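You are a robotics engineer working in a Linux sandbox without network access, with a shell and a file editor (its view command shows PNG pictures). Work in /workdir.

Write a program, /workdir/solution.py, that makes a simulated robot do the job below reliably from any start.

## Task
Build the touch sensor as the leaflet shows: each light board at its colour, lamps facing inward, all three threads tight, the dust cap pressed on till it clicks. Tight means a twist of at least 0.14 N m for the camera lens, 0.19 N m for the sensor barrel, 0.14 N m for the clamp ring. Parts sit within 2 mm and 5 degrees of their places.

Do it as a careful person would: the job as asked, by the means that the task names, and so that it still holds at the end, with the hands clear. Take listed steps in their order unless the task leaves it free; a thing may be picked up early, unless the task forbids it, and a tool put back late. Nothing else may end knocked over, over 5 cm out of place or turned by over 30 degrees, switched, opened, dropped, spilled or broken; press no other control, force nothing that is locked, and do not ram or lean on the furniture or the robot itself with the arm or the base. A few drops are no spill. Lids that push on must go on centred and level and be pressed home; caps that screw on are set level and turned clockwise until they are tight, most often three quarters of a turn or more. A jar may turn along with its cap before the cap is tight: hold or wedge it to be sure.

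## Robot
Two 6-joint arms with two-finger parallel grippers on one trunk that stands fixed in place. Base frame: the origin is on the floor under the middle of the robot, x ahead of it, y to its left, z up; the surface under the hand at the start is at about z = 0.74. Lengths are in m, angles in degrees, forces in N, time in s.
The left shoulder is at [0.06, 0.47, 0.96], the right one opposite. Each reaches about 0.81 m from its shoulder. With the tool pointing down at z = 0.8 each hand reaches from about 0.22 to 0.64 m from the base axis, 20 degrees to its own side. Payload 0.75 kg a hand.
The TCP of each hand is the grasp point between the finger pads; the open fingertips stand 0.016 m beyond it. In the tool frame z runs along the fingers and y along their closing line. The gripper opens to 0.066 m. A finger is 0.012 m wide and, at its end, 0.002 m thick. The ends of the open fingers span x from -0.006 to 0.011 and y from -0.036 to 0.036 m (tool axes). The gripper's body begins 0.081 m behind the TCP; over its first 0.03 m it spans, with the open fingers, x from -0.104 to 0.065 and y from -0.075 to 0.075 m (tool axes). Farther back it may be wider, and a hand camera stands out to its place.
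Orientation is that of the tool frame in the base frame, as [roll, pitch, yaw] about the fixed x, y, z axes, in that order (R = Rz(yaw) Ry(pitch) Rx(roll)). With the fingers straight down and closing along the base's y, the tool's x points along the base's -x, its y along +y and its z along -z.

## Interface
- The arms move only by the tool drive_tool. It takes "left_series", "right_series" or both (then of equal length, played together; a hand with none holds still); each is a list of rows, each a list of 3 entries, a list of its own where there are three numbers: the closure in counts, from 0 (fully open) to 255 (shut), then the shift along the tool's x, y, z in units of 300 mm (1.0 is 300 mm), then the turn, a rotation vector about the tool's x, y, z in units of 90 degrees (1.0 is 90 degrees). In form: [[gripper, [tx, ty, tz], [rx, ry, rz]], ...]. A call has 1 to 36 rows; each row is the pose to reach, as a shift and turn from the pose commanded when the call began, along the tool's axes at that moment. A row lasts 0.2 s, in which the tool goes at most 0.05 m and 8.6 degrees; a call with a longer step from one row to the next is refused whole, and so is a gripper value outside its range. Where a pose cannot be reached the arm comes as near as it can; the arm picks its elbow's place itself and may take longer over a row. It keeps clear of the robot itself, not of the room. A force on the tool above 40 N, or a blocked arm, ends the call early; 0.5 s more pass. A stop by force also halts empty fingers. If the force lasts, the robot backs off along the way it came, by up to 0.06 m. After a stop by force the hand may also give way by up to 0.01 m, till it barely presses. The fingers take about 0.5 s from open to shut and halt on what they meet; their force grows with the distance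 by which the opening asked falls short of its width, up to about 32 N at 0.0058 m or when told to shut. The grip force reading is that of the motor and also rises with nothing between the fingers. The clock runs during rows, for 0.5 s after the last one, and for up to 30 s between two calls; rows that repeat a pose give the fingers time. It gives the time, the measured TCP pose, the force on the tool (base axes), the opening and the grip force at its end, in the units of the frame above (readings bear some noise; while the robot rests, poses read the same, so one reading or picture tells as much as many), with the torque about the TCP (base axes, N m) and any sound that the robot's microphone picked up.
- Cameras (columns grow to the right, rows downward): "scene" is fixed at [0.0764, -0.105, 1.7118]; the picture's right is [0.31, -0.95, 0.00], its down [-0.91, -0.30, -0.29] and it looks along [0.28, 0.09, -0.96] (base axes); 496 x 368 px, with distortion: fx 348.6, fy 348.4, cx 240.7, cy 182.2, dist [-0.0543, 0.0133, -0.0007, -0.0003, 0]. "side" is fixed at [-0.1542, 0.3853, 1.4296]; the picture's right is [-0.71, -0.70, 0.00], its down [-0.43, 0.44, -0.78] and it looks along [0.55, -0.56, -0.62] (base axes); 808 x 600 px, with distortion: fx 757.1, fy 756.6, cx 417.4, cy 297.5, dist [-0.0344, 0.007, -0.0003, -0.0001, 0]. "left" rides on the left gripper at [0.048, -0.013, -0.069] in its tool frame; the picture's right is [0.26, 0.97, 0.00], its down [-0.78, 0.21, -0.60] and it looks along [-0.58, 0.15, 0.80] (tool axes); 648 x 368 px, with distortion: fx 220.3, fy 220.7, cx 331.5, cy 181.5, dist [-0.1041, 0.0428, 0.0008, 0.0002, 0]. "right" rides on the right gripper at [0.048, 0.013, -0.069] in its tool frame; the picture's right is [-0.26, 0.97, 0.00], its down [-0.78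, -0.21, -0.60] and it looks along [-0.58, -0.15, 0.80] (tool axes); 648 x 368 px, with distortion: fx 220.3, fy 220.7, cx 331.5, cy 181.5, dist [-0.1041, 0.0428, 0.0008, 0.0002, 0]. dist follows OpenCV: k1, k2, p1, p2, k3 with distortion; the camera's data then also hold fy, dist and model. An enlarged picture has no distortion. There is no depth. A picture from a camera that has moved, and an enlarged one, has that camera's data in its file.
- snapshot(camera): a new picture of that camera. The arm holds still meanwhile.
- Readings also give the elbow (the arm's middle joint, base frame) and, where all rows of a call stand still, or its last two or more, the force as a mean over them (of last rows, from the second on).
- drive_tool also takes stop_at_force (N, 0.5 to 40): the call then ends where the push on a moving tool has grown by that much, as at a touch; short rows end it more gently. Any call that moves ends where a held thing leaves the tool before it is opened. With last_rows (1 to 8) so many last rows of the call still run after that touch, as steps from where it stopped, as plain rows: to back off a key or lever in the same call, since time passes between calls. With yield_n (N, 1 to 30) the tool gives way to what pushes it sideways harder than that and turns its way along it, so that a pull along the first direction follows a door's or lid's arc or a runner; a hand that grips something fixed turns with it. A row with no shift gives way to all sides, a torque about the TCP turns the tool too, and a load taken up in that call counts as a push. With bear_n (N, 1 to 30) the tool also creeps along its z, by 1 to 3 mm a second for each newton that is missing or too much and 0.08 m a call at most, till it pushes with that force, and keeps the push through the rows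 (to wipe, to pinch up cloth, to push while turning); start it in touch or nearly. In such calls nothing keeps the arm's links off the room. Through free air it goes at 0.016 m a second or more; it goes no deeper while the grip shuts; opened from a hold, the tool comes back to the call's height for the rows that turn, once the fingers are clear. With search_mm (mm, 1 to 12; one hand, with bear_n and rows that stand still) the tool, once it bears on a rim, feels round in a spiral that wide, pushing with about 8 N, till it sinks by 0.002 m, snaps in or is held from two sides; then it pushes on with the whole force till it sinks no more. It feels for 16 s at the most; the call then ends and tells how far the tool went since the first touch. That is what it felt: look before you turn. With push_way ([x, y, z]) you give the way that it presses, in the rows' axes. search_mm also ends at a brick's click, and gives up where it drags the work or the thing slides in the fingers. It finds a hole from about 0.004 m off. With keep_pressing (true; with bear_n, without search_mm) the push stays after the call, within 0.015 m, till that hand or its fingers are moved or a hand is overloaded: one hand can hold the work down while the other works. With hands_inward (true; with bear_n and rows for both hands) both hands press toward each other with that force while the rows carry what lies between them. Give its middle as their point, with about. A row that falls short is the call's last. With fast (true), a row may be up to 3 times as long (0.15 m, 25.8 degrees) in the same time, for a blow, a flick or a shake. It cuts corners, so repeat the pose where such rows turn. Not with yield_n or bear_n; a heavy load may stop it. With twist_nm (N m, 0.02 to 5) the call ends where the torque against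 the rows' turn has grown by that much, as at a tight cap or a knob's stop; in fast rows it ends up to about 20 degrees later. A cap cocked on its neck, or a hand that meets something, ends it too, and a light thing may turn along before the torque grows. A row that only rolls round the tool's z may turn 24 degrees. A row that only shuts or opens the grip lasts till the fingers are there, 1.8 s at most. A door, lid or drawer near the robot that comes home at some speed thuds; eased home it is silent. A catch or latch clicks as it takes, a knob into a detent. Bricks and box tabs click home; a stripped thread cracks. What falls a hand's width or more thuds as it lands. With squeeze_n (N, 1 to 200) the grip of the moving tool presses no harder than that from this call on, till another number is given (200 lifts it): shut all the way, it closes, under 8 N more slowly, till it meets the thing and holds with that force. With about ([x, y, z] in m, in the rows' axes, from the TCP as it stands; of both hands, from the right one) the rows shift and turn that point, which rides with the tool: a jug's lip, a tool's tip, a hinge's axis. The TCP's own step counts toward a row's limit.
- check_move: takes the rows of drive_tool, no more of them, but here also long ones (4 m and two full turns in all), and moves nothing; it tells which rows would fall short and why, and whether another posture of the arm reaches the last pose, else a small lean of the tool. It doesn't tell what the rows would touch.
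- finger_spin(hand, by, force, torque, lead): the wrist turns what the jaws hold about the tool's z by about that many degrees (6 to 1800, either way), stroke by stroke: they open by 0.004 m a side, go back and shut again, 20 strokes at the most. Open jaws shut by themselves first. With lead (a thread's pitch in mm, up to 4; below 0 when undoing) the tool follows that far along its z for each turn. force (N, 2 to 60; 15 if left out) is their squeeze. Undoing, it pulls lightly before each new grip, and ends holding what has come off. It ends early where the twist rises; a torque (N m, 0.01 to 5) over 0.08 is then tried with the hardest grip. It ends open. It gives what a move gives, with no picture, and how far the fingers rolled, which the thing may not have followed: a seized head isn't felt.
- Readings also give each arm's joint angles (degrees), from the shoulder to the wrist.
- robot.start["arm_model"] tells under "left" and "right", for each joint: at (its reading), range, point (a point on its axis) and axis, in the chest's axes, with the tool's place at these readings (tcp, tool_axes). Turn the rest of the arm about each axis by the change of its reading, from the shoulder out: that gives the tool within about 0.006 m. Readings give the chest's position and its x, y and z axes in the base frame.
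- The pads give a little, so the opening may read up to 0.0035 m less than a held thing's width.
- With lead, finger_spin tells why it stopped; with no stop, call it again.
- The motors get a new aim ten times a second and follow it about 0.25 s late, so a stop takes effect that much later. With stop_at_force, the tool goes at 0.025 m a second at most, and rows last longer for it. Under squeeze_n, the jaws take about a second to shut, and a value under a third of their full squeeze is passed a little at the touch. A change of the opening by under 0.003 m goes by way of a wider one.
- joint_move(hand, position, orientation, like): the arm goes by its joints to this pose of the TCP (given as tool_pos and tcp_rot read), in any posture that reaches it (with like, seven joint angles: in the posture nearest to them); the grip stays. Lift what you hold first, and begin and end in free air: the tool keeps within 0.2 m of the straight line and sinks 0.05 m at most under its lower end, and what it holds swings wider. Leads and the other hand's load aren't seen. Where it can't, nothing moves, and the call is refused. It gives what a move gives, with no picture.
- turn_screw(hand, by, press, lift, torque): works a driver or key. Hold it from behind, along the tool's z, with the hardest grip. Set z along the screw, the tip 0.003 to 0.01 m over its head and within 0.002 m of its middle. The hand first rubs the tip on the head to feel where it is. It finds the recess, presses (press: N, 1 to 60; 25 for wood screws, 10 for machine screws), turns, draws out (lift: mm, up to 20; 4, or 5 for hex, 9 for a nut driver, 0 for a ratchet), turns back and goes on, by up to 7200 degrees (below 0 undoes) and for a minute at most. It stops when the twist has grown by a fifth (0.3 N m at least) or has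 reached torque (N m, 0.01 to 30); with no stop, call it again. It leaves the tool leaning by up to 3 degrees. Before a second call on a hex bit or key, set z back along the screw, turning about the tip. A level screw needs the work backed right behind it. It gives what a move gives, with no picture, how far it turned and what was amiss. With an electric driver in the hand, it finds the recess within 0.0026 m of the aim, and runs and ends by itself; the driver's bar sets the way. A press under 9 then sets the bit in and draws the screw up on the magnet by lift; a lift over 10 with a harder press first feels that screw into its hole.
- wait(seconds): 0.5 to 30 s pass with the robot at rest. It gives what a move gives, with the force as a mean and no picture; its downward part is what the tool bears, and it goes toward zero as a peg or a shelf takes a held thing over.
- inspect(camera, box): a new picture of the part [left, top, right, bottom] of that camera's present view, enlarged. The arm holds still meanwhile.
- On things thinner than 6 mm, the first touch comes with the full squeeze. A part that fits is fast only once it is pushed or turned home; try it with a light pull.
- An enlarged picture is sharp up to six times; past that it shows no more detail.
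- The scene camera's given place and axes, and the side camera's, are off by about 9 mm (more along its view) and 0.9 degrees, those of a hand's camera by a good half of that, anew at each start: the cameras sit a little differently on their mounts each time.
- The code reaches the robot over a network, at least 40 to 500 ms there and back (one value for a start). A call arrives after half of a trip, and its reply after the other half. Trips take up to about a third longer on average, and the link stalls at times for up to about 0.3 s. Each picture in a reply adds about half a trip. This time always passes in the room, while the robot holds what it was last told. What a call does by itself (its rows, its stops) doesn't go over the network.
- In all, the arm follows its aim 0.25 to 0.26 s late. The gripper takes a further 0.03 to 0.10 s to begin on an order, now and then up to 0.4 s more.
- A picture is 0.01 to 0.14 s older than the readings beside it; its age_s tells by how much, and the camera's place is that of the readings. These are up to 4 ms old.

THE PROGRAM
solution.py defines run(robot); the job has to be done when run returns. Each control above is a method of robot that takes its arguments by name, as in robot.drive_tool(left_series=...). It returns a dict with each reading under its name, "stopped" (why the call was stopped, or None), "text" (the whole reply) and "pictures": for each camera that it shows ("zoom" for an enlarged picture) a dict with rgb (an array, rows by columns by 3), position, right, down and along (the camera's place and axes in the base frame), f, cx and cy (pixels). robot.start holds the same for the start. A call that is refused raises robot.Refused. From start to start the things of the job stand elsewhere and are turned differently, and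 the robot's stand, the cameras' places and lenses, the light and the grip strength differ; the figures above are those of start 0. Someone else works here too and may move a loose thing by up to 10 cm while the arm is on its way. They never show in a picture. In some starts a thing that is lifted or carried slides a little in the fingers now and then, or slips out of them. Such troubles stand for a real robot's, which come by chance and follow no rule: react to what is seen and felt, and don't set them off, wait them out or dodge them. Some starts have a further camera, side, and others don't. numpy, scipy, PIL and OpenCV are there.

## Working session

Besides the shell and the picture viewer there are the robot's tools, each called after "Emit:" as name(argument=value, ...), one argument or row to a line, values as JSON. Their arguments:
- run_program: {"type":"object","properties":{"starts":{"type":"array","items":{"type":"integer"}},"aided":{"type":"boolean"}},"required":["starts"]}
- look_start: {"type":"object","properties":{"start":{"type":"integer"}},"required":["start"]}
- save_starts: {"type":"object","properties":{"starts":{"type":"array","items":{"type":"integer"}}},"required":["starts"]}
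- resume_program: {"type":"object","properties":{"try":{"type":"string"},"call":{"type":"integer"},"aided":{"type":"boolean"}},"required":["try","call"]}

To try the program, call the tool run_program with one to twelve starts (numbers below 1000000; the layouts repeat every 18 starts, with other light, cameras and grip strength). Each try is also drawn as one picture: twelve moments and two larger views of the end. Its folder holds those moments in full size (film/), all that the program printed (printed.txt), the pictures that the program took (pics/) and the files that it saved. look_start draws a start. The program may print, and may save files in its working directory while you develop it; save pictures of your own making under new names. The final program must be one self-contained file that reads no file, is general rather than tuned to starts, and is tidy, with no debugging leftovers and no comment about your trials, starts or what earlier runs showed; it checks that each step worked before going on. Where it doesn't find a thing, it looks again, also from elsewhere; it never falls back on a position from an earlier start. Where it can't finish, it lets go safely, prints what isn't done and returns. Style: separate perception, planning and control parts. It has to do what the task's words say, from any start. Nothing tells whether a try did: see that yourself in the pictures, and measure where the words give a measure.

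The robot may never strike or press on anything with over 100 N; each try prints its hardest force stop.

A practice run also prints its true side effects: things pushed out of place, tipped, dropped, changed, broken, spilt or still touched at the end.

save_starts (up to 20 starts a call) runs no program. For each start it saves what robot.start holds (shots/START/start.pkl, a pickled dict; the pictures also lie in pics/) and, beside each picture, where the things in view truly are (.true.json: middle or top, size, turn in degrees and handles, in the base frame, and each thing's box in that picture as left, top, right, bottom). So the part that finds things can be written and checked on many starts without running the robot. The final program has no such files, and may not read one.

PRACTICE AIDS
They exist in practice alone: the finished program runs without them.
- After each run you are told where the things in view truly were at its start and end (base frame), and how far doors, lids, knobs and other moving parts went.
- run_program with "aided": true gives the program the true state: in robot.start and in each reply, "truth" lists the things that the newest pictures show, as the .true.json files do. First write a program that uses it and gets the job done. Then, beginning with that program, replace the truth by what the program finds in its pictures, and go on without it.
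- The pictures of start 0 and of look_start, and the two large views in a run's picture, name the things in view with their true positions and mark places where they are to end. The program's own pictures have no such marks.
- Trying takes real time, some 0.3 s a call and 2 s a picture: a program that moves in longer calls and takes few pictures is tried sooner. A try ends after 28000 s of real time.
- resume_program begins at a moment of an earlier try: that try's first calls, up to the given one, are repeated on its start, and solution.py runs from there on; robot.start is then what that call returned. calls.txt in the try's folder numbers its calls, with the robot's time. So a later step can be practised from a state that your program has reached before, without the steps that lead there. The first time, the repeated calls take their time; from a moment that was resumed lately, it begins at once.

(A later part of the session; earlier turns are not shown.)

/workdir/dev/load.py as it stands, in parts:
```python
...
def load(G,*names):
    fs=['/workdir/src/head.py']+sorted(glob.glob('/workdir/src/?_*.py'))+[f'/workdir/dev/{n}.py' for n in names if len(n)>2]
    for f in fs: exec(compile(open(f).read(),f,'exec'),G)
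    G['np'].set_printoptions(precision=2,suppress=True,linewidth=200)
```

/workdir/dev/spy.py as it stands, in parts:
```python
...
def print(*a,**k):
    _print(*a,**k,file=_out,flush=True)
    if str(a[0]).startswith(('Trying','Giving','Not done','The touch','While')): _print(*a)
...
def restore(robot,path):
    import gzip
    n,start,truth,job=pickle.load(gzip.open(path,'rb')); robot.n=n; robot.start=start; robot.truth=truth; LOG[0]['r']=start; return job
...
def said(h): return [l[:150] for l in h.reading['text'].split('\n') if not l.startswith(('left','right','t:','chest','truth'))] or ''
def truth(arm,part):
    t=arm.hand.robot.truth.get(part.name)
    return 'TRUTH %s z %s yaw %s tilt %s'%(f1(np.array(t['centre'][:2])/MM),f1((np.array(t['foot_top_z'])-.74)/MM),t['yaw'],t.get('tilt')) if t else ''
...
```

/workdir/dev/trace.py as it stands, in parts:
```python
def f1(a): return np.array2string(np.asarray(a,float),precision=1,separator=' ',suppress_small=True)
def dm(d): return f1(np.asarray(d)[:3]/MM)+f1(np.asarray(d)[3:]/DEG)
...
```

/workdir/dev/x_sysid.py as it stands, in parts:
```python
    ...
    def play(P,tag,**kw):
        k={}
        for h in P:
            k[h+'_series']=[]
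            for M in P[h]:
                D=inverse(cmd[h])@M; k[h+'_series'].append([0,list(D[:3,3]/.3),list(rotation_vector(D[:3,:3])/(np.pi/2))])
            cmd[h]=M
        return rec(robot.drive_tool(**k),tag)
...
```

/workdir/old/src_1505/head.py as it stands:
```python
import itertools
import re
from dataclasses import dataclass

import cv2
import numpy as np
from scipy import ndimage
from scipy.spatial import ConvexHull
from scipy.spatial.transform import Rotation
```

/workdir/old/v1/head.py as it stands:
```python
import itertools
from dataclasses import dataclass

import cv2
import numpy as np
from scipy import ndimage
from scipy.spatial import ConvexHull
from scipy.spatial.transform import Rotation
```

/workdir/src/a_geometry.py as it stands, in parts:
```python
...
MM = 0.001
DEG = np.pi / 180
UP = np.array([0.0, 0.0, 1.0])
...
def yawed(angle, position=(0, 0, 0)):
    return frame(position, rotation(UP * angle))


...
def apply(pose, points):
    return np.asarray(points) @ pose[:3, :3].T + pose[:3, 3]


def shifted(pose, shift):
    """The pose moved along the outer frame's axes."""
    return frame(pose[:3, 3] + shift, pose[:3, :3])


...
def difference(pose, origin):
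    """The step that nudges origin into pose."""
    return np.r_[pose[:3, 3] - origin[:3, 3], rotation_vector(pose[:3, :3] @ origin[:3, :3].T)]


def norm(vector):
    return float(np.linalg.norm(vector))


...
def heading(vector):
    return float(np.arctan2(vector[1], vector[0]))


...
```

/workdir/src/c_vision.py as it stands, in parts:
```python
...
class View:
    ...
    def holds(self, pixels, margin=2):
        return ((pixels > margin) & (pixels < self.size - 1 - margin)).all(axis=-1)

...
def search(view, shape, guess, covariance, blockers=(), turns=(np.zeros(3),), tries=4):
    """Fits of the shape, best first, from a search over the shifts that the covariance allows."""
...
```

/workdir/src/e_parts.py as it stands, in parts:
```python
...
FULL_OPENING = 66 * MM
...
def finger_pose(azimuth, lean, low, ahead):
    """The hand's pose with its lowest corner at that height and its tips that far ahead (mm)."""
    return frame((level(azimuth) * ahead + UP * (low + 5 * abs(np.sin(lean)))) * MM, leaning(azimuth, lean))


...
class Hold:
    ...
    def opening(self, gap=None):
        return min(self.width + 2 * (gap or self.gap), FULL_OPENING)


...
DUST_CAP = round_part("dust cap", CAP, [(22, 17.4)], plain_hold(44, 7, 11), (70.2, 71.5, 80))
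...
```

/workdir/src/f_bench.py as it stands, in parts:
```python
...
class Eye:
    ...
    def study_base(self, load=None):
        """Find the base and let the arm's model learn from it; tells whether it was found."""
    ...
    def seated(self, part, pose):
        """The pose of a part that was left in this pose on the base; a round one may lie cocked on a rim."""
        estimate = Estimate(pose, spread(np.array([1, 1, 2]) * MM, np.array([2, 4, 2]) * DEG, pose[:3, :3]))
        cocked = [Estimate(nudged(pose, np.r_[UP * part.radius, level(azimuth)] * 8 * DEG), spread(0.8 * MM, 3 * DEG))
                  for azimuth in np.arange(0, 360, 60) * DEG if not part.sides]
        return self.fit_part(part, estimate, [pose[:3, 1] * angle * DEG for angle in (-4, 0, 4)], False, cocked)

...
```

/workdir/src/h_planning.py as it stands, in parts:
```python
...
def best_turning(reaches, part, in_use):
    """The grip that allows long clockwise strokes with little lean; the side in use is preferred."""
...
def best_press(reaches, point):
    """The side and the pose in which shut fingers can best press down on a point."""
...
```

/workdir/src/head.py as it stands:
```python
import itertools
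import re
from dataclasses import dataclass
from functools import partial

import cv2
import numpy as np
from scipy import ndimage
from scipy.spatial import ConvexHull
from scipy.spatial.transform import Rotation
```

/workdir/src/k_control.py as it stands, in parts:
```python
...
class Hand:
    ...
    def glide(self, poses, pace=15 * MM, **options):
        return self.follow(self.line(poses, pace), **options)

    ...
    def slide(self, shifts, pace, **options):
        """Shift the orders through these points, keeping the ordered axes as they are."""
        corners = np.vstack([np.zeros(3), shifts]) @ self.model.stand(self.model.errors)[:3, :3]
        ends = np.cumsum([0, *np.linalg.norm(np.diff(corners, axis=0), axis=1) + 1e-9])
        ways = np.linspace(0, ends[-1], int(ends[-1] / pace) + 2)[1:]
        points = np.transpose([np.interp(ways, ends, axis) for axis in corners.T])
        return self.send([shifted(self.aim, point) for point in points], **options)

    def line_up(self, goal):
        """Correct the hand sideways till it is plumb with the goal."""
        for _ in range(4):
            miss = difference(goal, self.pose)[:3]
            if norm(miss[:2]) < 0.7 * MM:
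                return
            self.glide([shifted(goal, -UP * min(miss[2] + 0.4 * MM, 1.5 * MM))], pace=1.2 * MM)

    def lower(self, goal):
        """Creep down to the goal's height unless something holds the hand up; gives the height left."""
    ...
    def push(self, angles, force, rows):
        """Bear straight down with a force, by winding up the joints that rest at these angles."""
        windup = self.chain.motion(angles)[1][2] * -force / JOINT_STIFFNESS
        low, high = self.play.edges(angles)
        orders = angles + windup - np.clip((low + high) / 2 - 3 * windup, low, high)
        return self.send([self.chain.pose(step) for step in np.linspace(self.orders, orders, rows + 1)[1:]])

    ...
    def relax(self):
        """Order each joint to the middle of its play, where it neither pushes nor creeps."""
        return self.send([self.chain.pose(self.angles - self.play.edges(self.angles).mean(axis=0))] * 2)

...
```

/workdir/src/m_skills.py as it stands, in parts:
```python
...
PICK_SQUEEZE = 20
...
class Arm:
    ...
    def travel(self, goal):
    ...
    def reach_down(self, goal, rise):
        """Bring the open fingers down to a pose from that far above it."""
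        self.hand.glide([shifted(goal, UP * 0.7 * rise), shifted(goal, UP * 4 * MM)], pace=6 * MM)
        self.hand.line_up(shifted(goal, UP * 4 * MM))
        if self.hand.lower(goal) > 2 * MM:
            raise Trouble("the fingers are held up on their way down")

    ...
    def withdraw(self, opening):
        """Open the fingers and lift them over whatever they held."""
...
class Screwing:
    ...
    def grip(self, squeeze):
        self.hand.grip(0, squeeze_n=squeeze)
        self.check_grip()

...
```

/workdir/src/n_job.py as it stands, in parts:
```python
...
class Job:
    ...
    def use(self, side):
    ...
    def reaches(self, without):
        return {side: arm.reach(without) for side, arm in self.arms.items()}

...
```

```bash
cd /workdir; cat dev/spy.py dev/x_all.py dev/x_tw.py dev/build.py; tail -5 runs/041_start34/printed.txt | cut -c1-400
```

```text
import pickle,time,traceback,sys,types
np.set_printoptions(precision=2,suppress=True,linewidth=200)
LOG=[]
_out=open('out.txt','w'); _print=print
def print(*a,**k):
    _print(*a,**k,file=_out,flush=True)
    if str(a[0]).startswith(('Trying','Giving','Not done','The touch','While')): _print(*a)
def note(tag,**k): LOG.append(dict(tag=tag,**k))
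SPY=[]
def _spy(): return SPY[0]
def _named(n):
    if isinstance(n,int): return PARTS[n]
    return globals()[n]
class Pick(pickle.Pickler):
    def reducer_override(s,o):
        if isinstance(o,Part): return _named,(PARTS.index(o),)
        if isinstance(o,Relief): return _relief,((o.field/o.CELL*2).clip(0,255).astype(np.uint8),o.to_robot)
        return NotImplemented
def _relief(f,T):
    r=Relief.__new__(Relief); r.field=f.astype(np.float32)*Relief.CELL/2; r.to_robot=T; return r
def keep(job):
    import gzip
    r=job.robot; k=14-len(job.steps)+1
    with gzip.open('keep_%d.pkl'%r.n,'wb',1) as f: Pick(f).dump((r.n,r.start,r.truth,job))
    print('KEEP',job.steps[0][0],'call',r.n)
    pickle.dump(LOG,open('log.pkl','wb'))
def restore(robot,path):
    import gzip
    n,start,truth,job=pickle.load(gzip.open(path,'rb')); robot.n=n; robot.start=start; robot.truth=truth; LOG[0]['r']=start; return job
class Spy:
    def __reduce__(s): return (_spy,())
    def __init__(s,robot): s.robot=robot; s.start=robot.start; s.Refused=robot.Refused; s.n=0; s.t=0; s.truth={t['name']:t for t in robot.start.get('truth',[])}
    def __getattr__(s,name):
        f=getattr(s.robot,name)
        def call(**k):
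            r=f(**k); s.n+=1; s.t=r.get('t',s.t)
            for t in r.get('truth',[]): s.truth[t['name']]=t
            z=r.get('pictures',{}).get('zoom')
            if z: z=dict(z,rgb=cv2.imencode('.jpg',z['rgb'],[1,95])[1])
            note('call',name=name,args=k,n=s.n,r={a:b for a,b in r.items() if a not in('pictures','truth')},zoom=z)
            return r
        return call
def said(h): return [l[:150] for l in h.reading['text'].split('\n') if not l.startswith(('left','right','t:','chest','truth'))] or ''
def truth(arm,part):
    t=arm.hand.robot.truth.get(part.name)
    return 'TRUTH %s z %s yaw %s tilt %s'%(f1(np.array(t['centre'][:2])/MM),f1((np.array(t['foot_top_z'])-.74)/MM),t['yaw'],t.get('tilt')) if t else ''
real_run=run
def run(robot):
    s=Spy(robot); SPY.append(s); _m=sys.modules[__name__]=types.ModuleType(__name__); _m.__dict__.update(globals()); note('start',r=robot.start); t=time.time()
    try: globals().get('go',real_run)(s)
    except Exception: print(traceback.format_exc()); _print(traceback.format_exc()[-600:])
    finally: pickle.dump(LOG,open('log.pkl','wb')); _print('real %.0f s, cpu %.0f s, sim %.0f s, %d calls'%(time.time()-t,time.process_time(),s.t,s.n))
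def verdict(robot):
    T=robot.truth; m=np.array(T['camera module']['centre'][:2]); bad=[]
    for p in PARTS:
        t=T[p.name]; dz=(t['foot_top_z'][0]-.74-p.seat[2,3])/MM; d=norm(np.array(t['centre'][:2])-m-p.seat[:2,3])/MM
        if abs(dz)>1.1 or d>1.6 or t['tilt']>2: bad.append('%s dz%.0f d%.1f tilt%d'%(p.name,dz,d,t['tilt']))
    _print('VERDICT',bad or 'all seated')
def go(robot):
    jobs=[]; init=Job.__init__
    def spy_init(s,r): init(s,r); jobs.append(s)
    Job.__init__=spy_init; real_run(robot); job=jobs[0]
    if not job.steps:
        job.bench.places={}; print('PHANTOMS')
        for o in job.overviews():
            job.bench.places={}; job.bench.take_in(o)
    verdict(robot)
def find_keep(robot,runs,what):
    p0=np.array(robot.start['left_tool_pos'])
    for r in runs:
        n=[int(l.split()[-1]) for l in open(f'/workdir/runs/{r}/out.txt') if l.startswith('KEEP '+what)][0]
        L=pickle.load(open(f'/workdir/runs/{r}/log.pkl','rb'))
        e=[e for e in L if e['tag']=='call' and e['n']<=n and 'left_tool_pos' in e['r']][-1]['r']
        if abs(e['t']-robot.start['t'])<8 and norm(np.array(e['left_tool_pos'])-p0)<.002: return restore(robot,f'/workdir/runs/{r}/keep_{n}.pkl')
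def test(job,part):
    robot=job.robot
    t=best_turning(job.reaches(part),part,job.in_use); arm=job.use(t.side); S=Screwing(arm,part,t); h=arm.hand
    def yaw():
        h.look(apply(inverse(h.model.camera(h.angles)),UP*.05),.04); return robot.truth[part.name]['yaw']
    rise=part.height-t.grip[2,3]+18*MM; arm.travel(S.pose(0,rise)); arm.eye.study_base(); h.grip(part.holds[0].opening()); arm.reach_down(S.pose(0,0),rise)
    part.thread.running_squeeze=4
    S.run_down(1080*DEG+100*DEG); _print(part.name,t.side,'free',np.round(S.free_twists,2),'yaw at 4N',yaw())
    for sq in (4,6,6,8,8,10,10): _print(sq,'%.2f'%S.stroke(35*DEG,sq),yaw(),end=' | ')
    B=h.model.stand(h.model.errors); _print()
    for closed in (0,1):
        a=t.sweep-36*DEG; S.sweep_to(a,2.5*MM); h.lower(S.pose(a,0))
        if closed: h.grip(0,squeeze_n=24)
        out=[]
        for i in range(16 if closed else 8):
            h.send([inverse(B)@yawed(-d*DEG)@B@h.aim for d in (.75,1.5)]); S.angle+=1.5*DEG
            out.append((h.twist*100,yaw() if closed else 0,h.width/MM))
            if closed and out[-1][1]-out[0][1]<-7 or h.twist>.6: break
        out=np.array(out); _print('tw ',' '.join('%4d'%x for x in out[:,0]))
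        if closed: _print('yaw',' '.join('%4d'%x for x in out[:,1]))
    h.relax(); h.grip(part.holds[0].opening()); _print('open',yaw()); arm.withdraw(0); arm.finds_seated(part,part.seat[2,3],2*MM,.1)
def go(robot):
    job=find_keep(robot,['033_start1','033_start6'],'tighten sensor')
    while len(job.steps)>2:
        step,part=job.steps.pop(0)
        if step.__name__=='tighten': test(job,part)
        else: job.attempt(step,part)
import sys,glob
src=[open('/workdir/src/head.py').read()]+[open(f).read() for f in sorted(glob.glob('/workdir/src/?_*.py'))]
out=''
for s in src: out+=('\n\n' if s.startswith('# ==') else '')+s
if sys.argv[1:]==['final']: out=''.join(l for l in out.splitlines(True) if not l.rstrip().endswith('#D'))
else:
    for n in ['trace','spy']+sys.argv[1:]: out+='\n\n'+open(f'/workdir/dev/{n}.py').read()
open('/workdir/solution.py','w').write(out); compile(out,'s','exec'); print(len(out.splitlines()),'lines')
Trying again: the dust cap has not clicked home.
Giving up: the dust cap has not clicked home.
Not done: press the dust cap on
VERDICT ['dust cap dz2 d0.0 tilt0']
real 2972 s, cpu 104 s, sim 2075 s, 976 calls
```

```bash
cd /workdir; cat > /tmp/sn.py <<'E'
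import pickle,sys,numpy as np,re
for s in sys.argv[1:]:
    L=pickle.load(open(f'/workdir/runs/{s}/log.pkl','rb'))
    out=open(f'/workdir/runs/{s}/out.txt').read()
    n=int(re.search(r'KEEP press the dust cap on call (\d+)',out).group(1)); side=re.search(r'PRESS (\w+)',out).group(1)
    print('==',s,side,n)
    cs=[e for e in L if e['tag']=='call' and e['n']>n and e['name']=='drive_tool']
    k=0
    for e in cs[:22]:
        R=e['r']; ser=e['args'].get(side+'_series')
        if not ser or ser[-1][0]<250: continue
        h=re.findall('heard:.*',R['text'])
        print(e['n'],len(ser),'z%.1f'%(R[side+'_tool_pos'][2]*1000),R[side+'_wrist_force'],h or '',end=' | ')
    print()
    print([ (e['n'],re.findall('heard:.*',e['r'].get('text',''))) for e in L if e['tag']=='call' and 'heard' in e['r'].get('text','')])
E
python3 /tmp/sn.py 041_start{23,30,31,33,21,20,28,34,35}; for s in 23 25 29 30 31 33 21 20 28 34 35; do grep -h "INSPECT \(gel\|clamp\|clear\|sensor\)" runs/041_start$s/out.txt | awk '{k=$2} {a[k]=$0} END{for(k in a) print a[k]}' | sed 's/.*INSPECT \([a-z]*\) .*TRUTH/\1/' | tr '\n' ' '; echo $s; done
```

```text
== 041_start23 left 722
726 1 z873.4 [5.4, -7.0, 5.8]  | 727 8 z855.7 [2.6, -3.8, 6.2]  | 728 4 z853.4 [8.4, -9.2, -0.2]  | 729 4 z853.1 [-12.1, 13.0, 2.6]  | 730 4 z852.9 [-6.8, 7.4, 2.1]  | 731 3 z853.3 [0.3, -0.5, 5.6]  | 732 3 z851.2 [4.3, -4.5, 6.1]  | 733 2 z849.3 [9.0, -9.2, 7.4]  | 734 2 z848.0 [10.9, -10.4, 10.3] ['heard: snap'] | 735 5 z848.0 [-6.7, 6.6, 7.9]  | 736 5 z847.8 [4.8, -6.6, 14.2]  | 737 5 z847.7 [1.7, -2.5, 16.4]  | 738 5 z847.6 [11.9, -14.0, 22.5]  | 739 5 z847.6 [6.7, -8.0, 23.1]  | 740 10 z849.4 [-5.0, 5.7, -0.1]  | 741 10 z871.2 [0.0, 0.0, -9.5]  | 
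[(734, ['heard: snap'])]
== 041_start30 left 756
760 1 z868.9 [-10.0, 14.3, -0.8]  | 761 8 z849.7 [2.8, -5.1, 6.4]  | 762 4 z844.8 [-3.8, 4.3, 5.7]  | 763 1 z844.8 [0.9, -1.9, 7.1]  | 764 1 z844.6 [-0.1, -1.9, 6.8]  | 765 2 z844.7 [2.1, -2.9, 9.6]  | 766 2 z844.2 [5.4, -5.8, 11.4]  | 767 2 z842.9 [5.9, -6.3, 15.5] ['heard: snap'] | 768 5 z842.9 [-5.0, 5.7, 10.5]  | 769 5 z842.9 [6.3, -9.9, 17.6]  | 770 5 z843.1 [1.7, -2.2, 18.3]  | 771 5 z843.0 [4.0, -5.4, 21.4]  | 772 5 z843.0 [7.0, -8.4, 26.7]  | 773 10 z843.5 [-6.9, 7.8, -3.1]  | 774 10 z866.4 [-1.4, 2.8, -8.7]  | 
[(767, ['heard: snap'])]
== 041_start31 right 721
723 1 z877.7 [12.1, 13.4, -3.2]  | 724 9 z853.8 [5.0, 7.0, 5.9]  | 725 4 z853.6 [-14.9, -20.9, -1.4]  | 726 4 z848.6 [-10.0, -13.7, 2.4]  | 727 2 z848.6 [-4.1, -4.8, 4.3]  | 728 2 z848.8 [0.2, 0.7, 5.3]  | 729 2 z848.3 [6.2, 9.0, 8.0]  | 730 2 z847.2 [9.3, 11.3, 10.3] ['heard: snap'] | 731 5 z847.1 [-3.8, -5.7, 9.5]  | 732 5 z847.0 [6.4, 7.3, 15.2]  | 733 5 z846.9 [-1.9, -2.8, 15.8]  | 734 5 z846.9 [1.6, 1.1, 17.1]  | 735 5 z846.7 [0.7, 0.3, 23.0]  | 736 10 z847.3 [3.3, 2.1, -0.2]  | 737 10 z873.6 [-2.7, -2.3, -9.2]  | 
[(730, ['heard: snap'])]
== 041_start33 right 688
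690 1 z875.3 [12.2, 16.8, -3.4]  | 691 8 z855.0 [2.1, 2.9, 4.6]  | 692 5 z848.5 [-3.3, -3.0, 6.4]  | 693 2 z848.2 [4.1, 5.1, 10.2]  | 694 2 z847.6 [4.4, 7.2, 10.9]  | 695 2 z847.1 [8.2, 9.3, 13.3] ['heard: snap'] | 696 1 z847.1 [8.7, 9.9, 13.3]  | 697 5 z847.2 [-1.6, -1.5, 11.6]  | 698 5 z847.1 [-9.1, -11.8, 12.1]  | 699 5 z846.9 [9.0, 10.3, 20.1]  | 700 5 z846.9 [7.4, 8.4, 21.5]  | 701 5 z846.8 [0.2, -0.5, 22.9]  | 702 10 z848.0 [3.2, 4.0, 0.5]  | 703 10 z871.5 [3.1, 3.3, -7.8]  | 
[(695, ['heard: snap'])]
== 041_start21 right 760
762 1 z875.2 [10.3, 12.1, -5.3]  | 763 8 z856.1 [1.2, 0.9, 4.8]  | 764 4 z854.0 [13.6, 15.8, -2.2]  | 765 5 z853.3 [-2.8, -3.7, 4.0]  | 766 3 z851.3 [-5.8, -7.5, 3.8]  | 767 1 z850.6 [-4.7, -6.3, 3.8]  | 768 2 z850.4 [1.9, 1.1, 5.9]  | 769 2 z850.2 [2.1, 2.7, 8.8]  | 770 2 z848.8 [5.2, 9.2, 12.1] ['heard: snap'] | 771 5 z848.8 [1.5, -0.4, 11.8]  | 772 5 z848.7 [1.1, 2.8, 13.9]  | 773 5 z848.6 [-2.0, -0.7, 17.3]  | 774 5 z848.5 [-3.4, -3.4, 19.0]  | 775 5 z848.5 [-5.1, -5.8, 19.7]  | 776 10 z849.2 [1.0, -0.3, -1.4]  | 777 10 z874.9 [3.1, 4.4, -7.8]  | 
[(770, ['heard: snap'])]
== 041_start20 left 724
728 1 z875.6 [-2.5, 4.2, 1.9]  | 729 8 z855.4 [1.7, -3.3, 6.2]  | 730 4 z850.3 [2.4, -3.1, 5.9]  | 731 2 z849.5 [10.0, -13.5, 10.0]  | 732 2 z848.5 [12.1, -15.7, 10.8] ['heard: snap'] | 733 5 z848.6 [-4.5, 4.8, 9.6]  | 734 5 z848.4 [7.7, -11.5, 16.1]  | 735 5 z848.3 [6.5, -8.1, 18.9]  | 736 5 z848.2 [10.7, -12.8, 22.0]  | 737 5 z848.1 [-4.0, 2.8, 20.9]  | 738 10 z849.8 [6.3, -7.3, -0.4]  | 739 10 z873.1 [1.9, -1.3, -9.0]  | 
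[(732, ['heard: snap'])]
== 041_start28 left 936
940 1 z872.2 [-16.6, 14.5, -0.5]  | 941 8 z850.5 [0.0, -0.3, 5.1]  | 942 4 z848.5 [3.6, -2.0, 4.7]  | 943 4 z847.7 [-16.6, 15.1, 0.9]  | 944 5 z849.6 [7.4, -7.4, -6.3]  | 945 4 z849.3 [15.2, -12.6, -5.8]  | 946 2 z847.4 [-4.8, 4.1, 1.7]  | 947 2 z847.3 [-13.7, 10.7, 2.8]  | 948 2 z847.2 [-11.8, 9.4, 5.4]  | 949 2 z846.9 [-16.7, 14.9, 6.7] ['heard: snap'] | 950 1 z846.8 [-9.4, 8.5, 8.5]  | 951 5 z846.5 [-2.6, 2.6, 10.4]  | 952 5 z846.5 [-4.4, 3.6, 11.8]  | 953 5 z846.4 [14.3, -11.4, 18.7]  | 954 5 z846.4 [9.8, -7.9, 20.9]  | 955 5 z846.4 [5.8, -6.2, 21.5]  | 956 10 z847.0 [4.1, -3.6, 0.6]  | 957 10 z869.9 [1.1, 0.0, -8.9]  | 
[(949, ['heard: snap'])]
== 041_start34 right 761
763 1 z868.4 [8.0, 9.7, -3.7]  | 764 8 z848.9 [3.8, 3.5, 5.0]  | 765 5 z846.9 [-7.5, -7.9, 1.8]  | 766 3 z845.6 [-8.3, -10.1, 3.6]  | 767 2 z843.7 [-9.5, -9.6, 2.8]  | 768 2 z843.5 [-7.2, -7.3, 3.8]  | 769 2 z843.4 [-3.1, -3.8, 6.5] ['heard: snap'] | 770 2 z843.5 [1.7, 2.1, 7.4]  | 771 5 z843.2 [5.4, 5.2, 11.4]  | 772 5 z843.2 [-2.5, -1.9, 11.0]  | 773 5 z843.2 [2.9, 4.2, 16.6]  | 774 5 z843.1 [-4.1, -5.4, 18.1]  | 775 5 z843.2 [4.6, 5.6, 21.2]  | 776 10 z843.5 [-3.2, -4.6, -1.9]  | 777 10 z867.0 [0.0, -1.0, -8.7]  | 789 1 z868.7 [15.4, 19.4, -1.8]  | 
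[(769, ['heard: snap'])]
== 041_start35 right 741
743 1 z873.3 [12.4, 16.2, -3.3]  | 744 8 z853.7 [3.7, 2.9, 7.1]  | 745 4 z851.7 [-8.1, -10.4, 2.8]  | 746 4 z851.6 [-1.2, -0.1, 3.8]  | 747 4 z848.4 [-0.3, -0.1, 2.8]  | 748 6 z849.5 [-12.6, -14.6, 2.2] ['heard: snap'] | 749 2 z849.6 [-11.6, -14.9, 3.6]  | 750 2 z848.4 [-12.7, -15.7, 3.9]  | 751 2 z848.3 [-11.1, -14.9, 4.3]  | 752 2 z848.3 [-2.5, -2.5, 5.9]  | 753 2 z847.9 [5.1, 6.5, 10.5]  | 754 5 z847.7 [10.9, 12.8, 14.7]  | 755 5 z847.7 [5.0, 6.0, 14.3]  | 756 5 z847.6 [0.1, -0.3, 16.6]  | 757 5 z847.6 [-0.9, -2.6, 18.1]  | 758 5 z847.4 [9.8, 9.9, 25.2]  | 759 10 z848.2 [-4.9, -6.0, -2.2]  | 760 10 z872.1 [-1.0, -2.2, -8.9]  | 
[(748, ['heard: snap'])]
clear [447.   0.] z [52. 64.] yaw -99.0 tilt 0 sensor [448.   0.] z [16. 58.] yaw 128.0 tilt 0 gel [449.   0.] z [64. 83.] yaw -129.0 tilt 0 clamp [448.   0.] z [52. 70.] yaw -159.0 tilt 0 23
clear [448.   1.] z [52. 64.] yaw 110.0 tilt 0 sensor [448.   0.] z [16. 58.] yaw -138.0 tilt 0 gel [449.   0.] z [64. 83.] yaw 42.0 tilt 0 clamp [448.   0.] z [52. 70.] yaw -154.0 tilt 0 25
clear [448.  51.] z [52. 64.] yaw 143.0 tilt 0 sensor [448.  50.] z [16. 58.] yaw -101.0 tilt 0 gel [448.  50.] z [64. 83.] yaw -9.0 tilt 0 clamp [448.  50.] z [52. 70.] yaw 135.0 tilt 0 29
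clear [448.   0.] z [52. 64.] yaw 127.0 tilt 0 sensor [448.   0.] z [16. 58.] yaw -4.0 tilt 0 gel [448.  -1.] z [64. 83.] yaw -141.0 tilt 0 clamp [448.   0.] z [52. 70.] yaw 149.0 tilt 0 30
clear [448.   0.] z [52. 64.] yaw -81.0 tilt 0 sensor [448.   0.] z [16. 58.] yaw -115.0 tilt 0 gel [448.  -1.] z [64. 83.] yaw 152.0 tilt 0 clamp [448.   0.] z [52. 70.] yaw -22.0 tilt 0 31
clear [448.  -1.] z [52. 64.] yaw 40.0 tilt 0 sensor [448.   0.] z [16. 58.] yaw 87.0 tilt 0 gel [449.   1.] z [64. 83.] yaw -76.0 tilt 0 clamp [448.   0.] z [52. 70.] yaw -75.0 tilt 0 33
clear [448.   0.] z [52. 64.] yaw 23.0 tilt 0 sensor [448.   0.] z [16. 58.] yaw -148.0 tilt 0 gel [447.   0.] z [64. 83.] yaw 40.0 tilt 0 clamp [448.   0.] z [52. 70.] yaw 154.0 tilt 0 21
clear [448.   0.] z [52. 64.] yaw -103.0 tilt 0 sensor [448.   0.] z [16. 58.] yaw 5.0 tilt 0 gel [449.   0.] z [64. 83.] yaw 74.0 tilt 0 clamp [448.   0.] z [52. 70.] yaw -94.0 tilt 0 20
clear [548.  51.] z [52. 64.] yaw 165.0 tilt 0 sensor [548.  50.] z [16. 58.] yaw 52.0 tilt 0 gel [546.  51.] z [64. 83.] yaw -124.0 tilt 0 clamp [548.  50.] z [52. 70.] yaw 161.0 tilt 0 28
clear [448.   0.] z [52. 64.] yaw -85.0 tilt 0 sensor [448.   0.] z [16. 58.] yaw 45.0 tilt 0 gel [448.  -1.] z [64. 83.] yaw -82.0 tilt 0 clamp [448.   0.] z [52. 70.] yaw -106.0 tilt 0 34
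clear [448.   0.] z [52. 64.] yaw 111.0 tilt 0 sensor [448.   0.] z [16. 58.] yaw -52.0 tilt 0 gel [449.   2.] z [64. 83.] yaw 165.0 tilt 0 clamp [448.   0.] z [52. 70.] yaw 80.0 tilt 0 35
```

```bash
cd /workdir; cat src/b_shapes2.py | cut -c1-200; python3 - <<'E'
import pickle,gzip
import json,glob
f=glob.glob('shots/*/pics/*scene.true.json')[0]
T=json.load(open(f))
T=T if isinstance(T,list) else T.get('things',T)
for t in T:
    if 'cap' in t['name'] or 'clamp' in t['name']: print(t)
E
sed -n 755,782p runs/041_start34/calls.txt | cut -c1-150
```

```text
SLOT_RADIUS = 17.5
SLOT_YAWS = {"blue": -120 * DEG, "red": 0.0, "green": 120 * DEG}
BOSS_TOP = 25.7


def base_shape():
    edges = [rectangle(0, 95.5, 102.8, 7.5, (16, 16)), rectangle(-41, 9, 62, 8, (3, 12)),
             circle(28.1, 15.9, 30), circle(24.35, BOSS_TOP, 48), rectangle(0, 19.2, 19.2, BOSS_TOP, (7, 7))]
    solids = [prism(24.35, 0, BOSS_TOP), prism(28.1, 0, 15.9)]
    for yaw in SLOT_YAWS.values():
        edges += [rectangle(34.55, 9.15, 16.2, 8, (6, 9), yaw),
                  rectangle(SLOT_RADIUS, 3.9, 17.1, BOSS_TOP, (2, 7), yaw),
                  rectangle(21.3, 3.75, 12.2, BOSS_TOP + 0.15, (2, 5), yaw)]
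    for screw in itertools.product((-40, 40), (-44, 44)):
        edges.append(circle(3.87, 10.9, 10, screw))
        solids.append(prism(3.87, 0, 10.9, screw, 8))
    return Shape(edges, solids)


def rack_shape():
    edges = [rectangle(0, 39.7, 135.2, z, (8, 24)) for z in (0, 15.65)]
    edges += [circle(2.7, 16.7, 8, (11.9, y)) for y in (-24, 24)]
    return Shape(edges, [block((-19.8, -67.5, 0), (19.8, 67.5, 15.6))])


def module_shape():
    edges = [rectangle(0, 17.8, 17.8, 17.84, (8, 8)), uprights(17.7, 17.7, 6.5, 17, 6),
             circle(3.7, 22.1, 12), rectangle(0, 3.72, 3.72, 22.3, (3, 3))]
    edges += [rectangle(0, 17.88, 17.88, z, (6, 6)) for z in (1.46, 4.02, 5.71)]
    return Shape(edges, [block((-8.75, -8.75, 0), (8.75, 8.75, 17.7)), prism(4.5, 0, 20.8), prism(3.6, 0, 21.9)])


def board_shape():
    edges = [rectangle(0, 3.06, 15.93, z, (3, 10)) for z in (0, 29)] + [uprights(3.06, 15.93, 0, 29, 14)]
    solids = [block((-1.45, -7.9, 0), (1.45, 7.9, 28.9))]
    for y in (-4.95, 0, 4.95):
        a, b = y - 1.68, y + 1.68
        edges += [outline([(-2.69, a, 21.07), (-2.69, b, 21.07), (-2.69, b, 24.95), (-2.69, a, 24.95)], (2,)),
                  line((-1.53, a, 24.95), (-1.53, b, 24.95), 2)]
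        solids.append(block((-2.6, a + 0.1, 21.17), (0, b - 0.1, 24.85)))
    return Shape(edges, solids)


BASE, RACK, MODULE, BOARD = base_shape(), rack_shape(), module_shape(), board_shape()
LENS = Shape([circle(7.46, 11.77, 36), circle(5.03, 12.03, 24), circle(8.0, 0, 24)],
             [prism(7.7, 0.3, 9), prism(7.3, 0.3, 11.6)], [wall(8.26, 2, 8, 7)])
DIFFUSER = Shape([circle(12.68, 12.04, 40), circle(8.72, 11.22, 30), circle(9.53, 12.04, 20),
                  circle(12.99, 0.48, 30), circle(8.73, 0.8, 20)],
                 tube(9.6, 12.6, 0.2, 11.8) + tube(8.8, 10, 1, 11), [wall(12.99, 1.5, 10.5, 6)])
BARREL = Shape([circle(25.61, 42, 48), circle(24.16, 42, 36), circle(23.36, 41.16, 40), circle(20.51, 35.53, 36),
                circle(28.11, 36.05, 36), circle(28.42, 0.5, 40)],
               tube(25, 28.2, 0.5, 35.5) + tube(23.6, 25.5, 30, 41) + tube(20.6, 25, 33, 35.4), [wall(28.42, 3, 30, 12)])
WINDOW = Shape([circle(22.96, 11.18, 48), circle(22.15, 11.98, 32), circle(22.96, 0.75, 32), circle(22.2, 0, 32)],
               [], [wall(22.96, 2, 10, 4)])
DOME = Shape([circle(22.51, 2.97, 48), circle(22.6, 0.3, 36), circle(18.03, 2.97, 24)],
             [prism(22.2, 0.3, 2.9), prism(17.7, 0, 9.7), prism(14.9, 0, 15)],
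             [wall(18.03, 4, 9.7, 3), rounding(18.03, 9.67, 11.81, 8.47, 22)])
CLAMP = Shape([circle(28.92, 17.97, 56), circle(18.57, 16.69, 36), circle(19.79, 17.97, 30), circle(29.1, 0.1, 40)],
              tube(26.5, 28.7, 0.3, 17.8) + tube(18.8, 27, 8, 16.6), [wall(29.58, 2, 14, 7)])
CAP = Shape([circle(21.63, 17.17, 56), circle(21.7, 0.3, 40)], [prism(21.3, 0.3, 17.1)], [wall(21.76, 2, 14, 7)])


def finger_corners(width, side, back):
    """The corners of a finger's cross-section, that far behind its tip, in the hand's frame."""
    inner = width / MM / 2 - 0.07 + 0.101 * back
    outer = inner + 1.79 + 0.344 * back
    wide, narrow = 4.95 + 0.365 * back, 4.95 + 0.192 * back
    return [(x, side * y, -back) for x, y in ((-wide, inner), (wide, inner), (narrow, outer), (-narrow, outer))]


def finger_shape(width):
    edges, solids = [], []
    for side in (1, -1):
        tip, root = finger_corners(width, side, 0), finger_corners(width, side, 40)
        edges += [line(tip[0], tip[1], 6), line(tip[1], tip[2], 2), line(tip[0], root[0], 25), line(tip[2], root[2], 25)]
        solids.append(hull(np.array(tip + finger_corners(width, side, 55)) * MM))
    return Shape(edges, solids)
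{'name': 'clamp ring', 'centre': [0.304, -0.229, 0.749], 'size': [0.059, 0.059, 0.018], 'yaw': 3.0, 'tilt': 0, 'foot_top_z': [0.74, 0.758], 'box': [333, 177, 359, 202]}
{'name': 'dust cap', 'centre': [0.445, -0.211, 0.749], 'size': [0.044, 0.044, 0.018], 'yaw': -176.0, 'tilt': 0, 'foot_top_z': [0.74, 0.757], 'box': [312, 132, 323, 141]}
755 1667.3 s inspect
756 1669.0 s drive_tool
757 1670.8 s drive_tool
758 1673.8 s drive_tool
759 1675.5 s drive_tool
760 1676.0 s inspect
761 1676.9 s inspect
762 1679.5 s drive_tool
763 1682.7 s drive_tool
764 1685.2 s drive_tool
765 1687.2 s drive_tool
766 1688.7 s drive_tool
767 1690.0 s drive_tool
768 1691.3 s drive_tool
769 1692.7 s drive_tool
770 1694.0 s drive_tool
771 1695.9 s drive_tool
772 1698.0 s drive_tool
773 1699.9 s drive_tool
774 1701.9 s drive_tool
775 1703.8 s drive_tool
776 1707.0 s drive_tool
777 1709.9 s drive_tool
778 1712.3 s drive_tool
779 1712.7 s inspect
780 1713.7 s inspect
781 1717.3 s drive_tool
782 1717.7 s inspect
```

View /workdir/runs/041_start34/film.png

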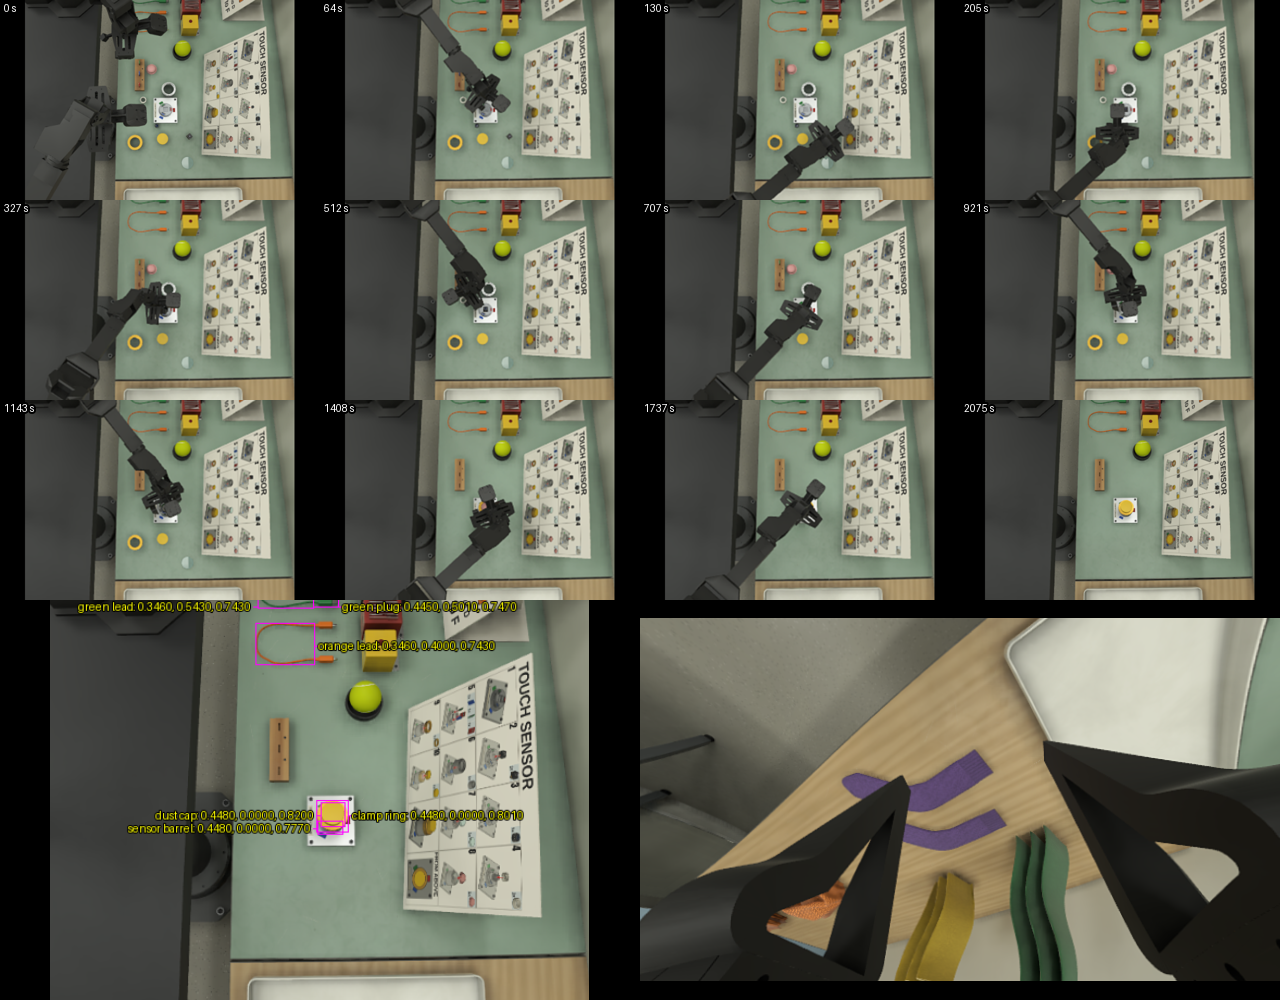

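```bash
cd /workdir; cat > dev/x_cap.py <<'E'
def find_keep(robot,runs,what):
    p0=np.array(robot.start['left_tool_pos'])
    for r in runs:
        n=[int(l.split()[-1]) for l in open(f'/workdir/runs/{r}/out.txt') if l.startswith('KEEP '+what)][0]
        L=pickle.load(open(f'/workdir/runs/{r}/log.pkl','rb'))
        e=[e for e in L if e['tag']=='call' and e['n']<=n and 'left_tool_pos' in e['r']][-1]['r']
        if abs(e['t']-robot.start['t'])<8 and norm(np.array(e['left_tool_pos'])-p0)<.002: return restore(robot,f'/workdir/runs/{r}/keep_{n}.pkl')
def go(robot):
    job=find_keep(robot,['041_start34'],'press the'); part=DUST_CAP
    def look(tag):
        arm.eye.study_base(); p=arm.eye.seated(part,part.seat); _print(tag,'seen',f1(p[:3,3]/MM),truth(arm,part),'snaps',h.snaps)
    side, pose = best_press(job.reaches(part), apply(job.bench.places[part], UP * part.height))
    arm=job.use(side); h=arm.hand
    arm.travel(shifted(pose, UP * 25 * MM)); look('before')
    h.grip(0, squeeze_n=PICK_SQUEEZE)
    arm.reach_down(pose, 25 * MM)
    for i in range(14):
        h.slide([-UP*.5*MM],1*MM); _print(i,dm(difference(h.pose,pose)),h.reading[side+'_wrist_force'],said(h))
        if h.snaps: break
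    h.glide([shifted(pose, UP * 25 * MM)], pace=5 * MM); h.grip(FULL_OPENING); look('after touch')
    # pull
    g=yawed(heading(-pose[:3,0]) ,UP*71.5*MM)@finger_pose(0,10*DEG,7,1.4)
    t=best_turning(job.reaches(part),part,side); g=part.seat@yawed(-t.sweep/2)@t.grip
    arm.travel(shifted(g,UP*25*MM)); h.grip(part.holds[0].opening()); arm.reach_down(g,25*MM); h.grip(0,squeeze_n=10); _print('w',h.width)
    for i in range(6):
        h.slide([UP*2.5*MM],1*MM); _print('pull',dm(difference(h.pose,g)),h.reading[side+'_wrist_force'],h.width,said(h))
    look('pulled')
    h.relax(); h.grip(part.holds[0].opening()); arm.withdraw(0); look('released')
    arm.travel(shifted(pose, UP * 25 * MM)); h.grip(0, squeeze_n=PICK_SQUEEZE); arm.reach_down(pose, 25 * MM)
    h.lower(shifted(pose, -UP * 2 * MM)); touch=h.angles
    for f in (5,10,15,20):
        s=h.push(touch,f,5); _print('push',f,dm(difference(h.pose,pose)),h.reading[side+'_wrist_force'],said(h))
        if s: break
    h.push(touch,0,10); h.glide([shifted(pose, UP * 25 * MM)], pace=5 * MM); h.grip(FULL_OPENING); look('pressed')
E
python3 dev/build.py x_cap
```

```text
2251 lines
```

Emit:
resume_program(
  try="041_start34",
  call=761,
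  aided=true,
)

```text
start 34: the program ran to its end; ended at 1792 s after 69 calls; force stops 1, the hardest at 40 N; side effects: none; picture: runs/042_start34/film.png
truly, at the start (base frame, m): camera module middle [0.541, -0.106, 0.751], turned -142.0 degrees; diffuser ring middle [0.358, 0.043, 0.746], turned -58.0 degrees; red light board middle [0.342, 0.102, 0.76], turned -90.0 degrees; green light board middle [0.342, 0.198, 0.76], turned -90.0 degrees; blue light board middle [0.342, 0.15, 0.76], turned -90.0 degrees; clear window middle [0.53, -0.208, 0.746], turned -29.0 degrees; gel dome middle [0.392, 0.176, 0.749], turned 144.0 degrees; camera lens middle [0.413, -0.063, 0.746], turned 147.0 degrees; sensor barrel middle [0.461, 0.081, 0.761], turned 11.0 degrees; clamp ring middle [0.327, -0.128, 0.749], turned 46.0 degrees; dust cap middle [0.434, -0.115, 0.749], turned -176.0 degrees; tennis ball middle [0.523, 0.255, 0.777], turned -90.0 degrees; orange plug middle [0.444, 0.358, 0.746], turned -90.0 degrees; orange lead middle [0.346, 0.4, 0.743]; orange plug middle [0.444, 0.442, 0.746], turned -90.0 degrees; sensor leaflet middle [0.699, 0.025, 0.873], turned -94.0 degrees
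truly, at the end (base frame, m): camera module middle [0.448, 0.0, 0.769], turned -90.0 degrees; diffuser ring middle [0.448, 0.001, 0.782], turned 43.0 degrees; red light board middle [0.465, 0.0, 0.773], turned -90.0 degrees; green light board middle [0.44, 0.015, 0.772], turned 30.0 degrees; blue light board middle [0.44, -0.015, 0.772], turned 150.0 degrees; clear window middle [0.448, 0.0, 0.798], turned -86.0 degrees; gel dome middle [0.448, 0.0, 0.814], turned -82.0 degrees; camera lens middle [0.448, 0.0, 0.782], turned 123.0 degrees; sensor barrel middle [0.448, 0.0, 0.777], turned 44.0 degrees; clamp ring middle [0.448, 0.0, 0.801], turned -106.0 degrees; dust cap middle [0.448, 0.0, 0.819], turned 105.0 degrees; sensor leaflet middle [0.699, 0.025, 0.873], turned -94.0 degrees; tennis ball middle [0.523, 0.255, 0.777], turned -90.0 degrees; green lead middle [0.346, 0.543, 0.743]; green plug middle [0.445, 0.585, 0.747], turned -90.0 degrees; white plug middle [0.444, 0.645, 0.746], turned -90.0 degrees
before seen [-0.1  0.3 71.5] TRUTH [448.   0.] z [72. 89.] yaw 103.0 tilt 0 snaps 0
0 [ 0.3 -0.2  0.7][-0.1  0.3 -0. ] [-11.7, -14.8, 1.2] 
1 [ 0.4 -0.1  0.5][-0.1  0.3 -0. ] [-11.9, -13.5, 2.7] 
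2 [ 0.6 -0.   0.5][-0.1  0.3 -0. ] [-11.7, -12.4, 2.1] 
3 [0.6 0.1 0.5][-0.1  0.3 -0. ] [-12.6, -15.0, 2.9] 
4 [0.8 0.2 0.5][-0.1  0.2 -0. ] [-11.4, -12.9, 3.5] 
5 [1.1 0.4 0.6][-0.   0.2 -0.1] [-6.9, -9.8, 4.4] 
6 [1.4 0.7 0.5][ 0.1  0.1 -0.1] [-2.0, -1.9, 4.7] 
7 [1.5 0.7 0.4][ 0.1  0.1 -0.1] [-6.3, -5.1, 5.2] 
8 [1.6 0.8 0.3][ 0.1  0.1 -0.1] [-5.6, -5.3, 4.7] 
9 [1.7 1.  0.3][ 0.2  0.1 -0.1] [-5.9, -6.9, 7.0] 
10 [1.8 1.  0.2][ 0.2  0.1 -0.1] [-6.6, -6.5, 6.8] 
11 [1.9 1.1 0.2][ 0.2  0.1 -0.1] [-6.8, -7.1, 6.4] 
12 [2.1 1.6 0.4][ 0.3 -0.  -0.1] [-2.8, -3.3, 6.9] 
13 [2.4 1.9 0.4][ 0.4 -0.1 -0.1] [-1.2, -0.2, 6.9] 
after touch seen [-0.1 -0.1 71.5] TRUTH [448.   0.] z [72. 89.] yaw 103.0 tilt 0 snaps 1
w 0.0426
pull [-1.6 -2.3 -2.4][-0.6  0.6  0.1] [-6.1, -7.4, 0.4] 0.0426 
pull [-1.9 -2.5 -2.4][-0.7  0.7  0.1] [-8.4, -9.2, -1.2] 0.0426 ['heard: pop']
pull [-2.  -2.6 -1.7][-0.8  0.9  0.1] [-8.3, -8.3, -2.4] 0.0426 
pull [-2.3 -2.5 -1.5][-1.   1.   0.1] [-6.5, -5.6, -3.9] 0.0426 
pull [-2.3 -2.8 -1.1][-1.1  1.1  0.1] [-4.2, -3.5, -5.2] 0.0426 
pull [-2.7 -3.5 -0.6][-1.3  1.4  0.1] [-6.2, -6.4, -3.9] 0.0426 
pulled seen [-0.3 -0.5 74.2] TRUTH [448.  -1.] z [73. 92.] yaw 105.0 tilt 1 snaps 1
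released seen [ 0.   0.4 71.8] TRUTH [448.   0.] z [72. 89.] yaw 105.0 tilt 0 snaps 1
push 5 [ 0.8 -0.2 -1.1][ 0.6 -0.5 -0.2] [-9.1, -11.1, 12.2] 
push 10 [ 0.9 -0.4 -1. ][ 0.5 -0.5 -0.2] [2.1, 0.6, 22.2] 
push 15 [ 1.2 -0.4 -1.1][ 0.6 -0.5 -0.2] [12.2, 13.6, 32.3] 
push 20 [ 0.9  0.1 -0.8][ 0.8 -0.5 -0.2] [2.3, 3.2, 2.4] ['stops so far: 1, the hardest at 40 N', 'stopped in row 5 (right hand): the force on the tool passed its limit at 40 N (the readings are from after the stop); the commanded pose is now the me']
pressed seen [-0.1  0.  70.5] TRUTH [448.   0.] z [71. 88.] yaw 105.0 tilt 0 snaps 2
real 198 s, cpu 11 s, sim 1790 s, 830 calls
```

```bash
cd /workdir; python3 - <<'E'
s=open('dev/x_cap.py').read()
s=s[:s.index('def go(robot)')]+'''def go(robot):
    job=find_keep(robot,['041_start34','041_start28'],'press the'); part=DUST_CAP
    def look():
        arm.eye.study_base(); p=arm.eye.seated(part,part.seat); job.bench.places[part]=p; return f1(p[:3,3]/MM)+truth(arm,part)[16:29]
    side, pose = best_press(job.reaches(part), apply(job.bench.places[part], UP * part.height))
    arm=job.use(side); h=arm.hand; learnt=h.play.learnt.copy()
    for pace,depth in [(3,9),(1.5,9),(6,9),(3,6),(3,12),(1.5,12),(6,6),(3,9),(3,9),(3,9)]:
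        arm.travel(shifted(pose, UP * 25 * MM)); b=look(); h.snaps=0
        h.grip(0, squeeze_n=PICK_SQUEEZE)
        h.glide([shifted(pose,UP*9*MM)],pace=6*MM); h.line_up(shifted(pose,UP*9*MM)); s0=h.snaps; d0=dm(difference(h.pose,pose))
        h.glide([shifted(pose,-UP*depth*MM)],pace=pace*MM); s1=h.snaps; d1=dm(difference(h.pose,pose)); F=h.reading[side+'_wrist_force']
        h.push(h.angles,0,10); h.glide([shifted(pose, UP * 25 * MM)], pace=5 * MM); h.grip(FULL_OPENING)
        _print(pace,depth,'before',b,d0[:17],'snaps',s0,s1,h.snaps,d1[:17],F,'after',look()); h.play.learnt=learnt.copy()
        t=best_turning(job.reaches(part),part,side); g=part.seat@yawed(-t.sweep/2)@t.grip
        arm.travel(shifted(g,UP*25*MM)); h.grip(part.holds[0].opening()); arm.reach_down(g,25*MM); h.grip(0,squeeze_n=20)
        h.glide([shifted(h.pose,UP*8*MM)],pace=3*MM); _print('   pull',dm(difference(h.pose,g))[:17],said(h))
        h.glide([shifted(g,UP*4*MM)],pace=3*MM); h.lower(shifted(g,UP*2.5*MM))
        h.relax(); h.grip(part.holds[0].opening()); arm.withdraw(0)
'''
open('dev/x_cap.py','w').write(s)
E
python3 dev/build.py x_cap
```

```text
2242 lines
```

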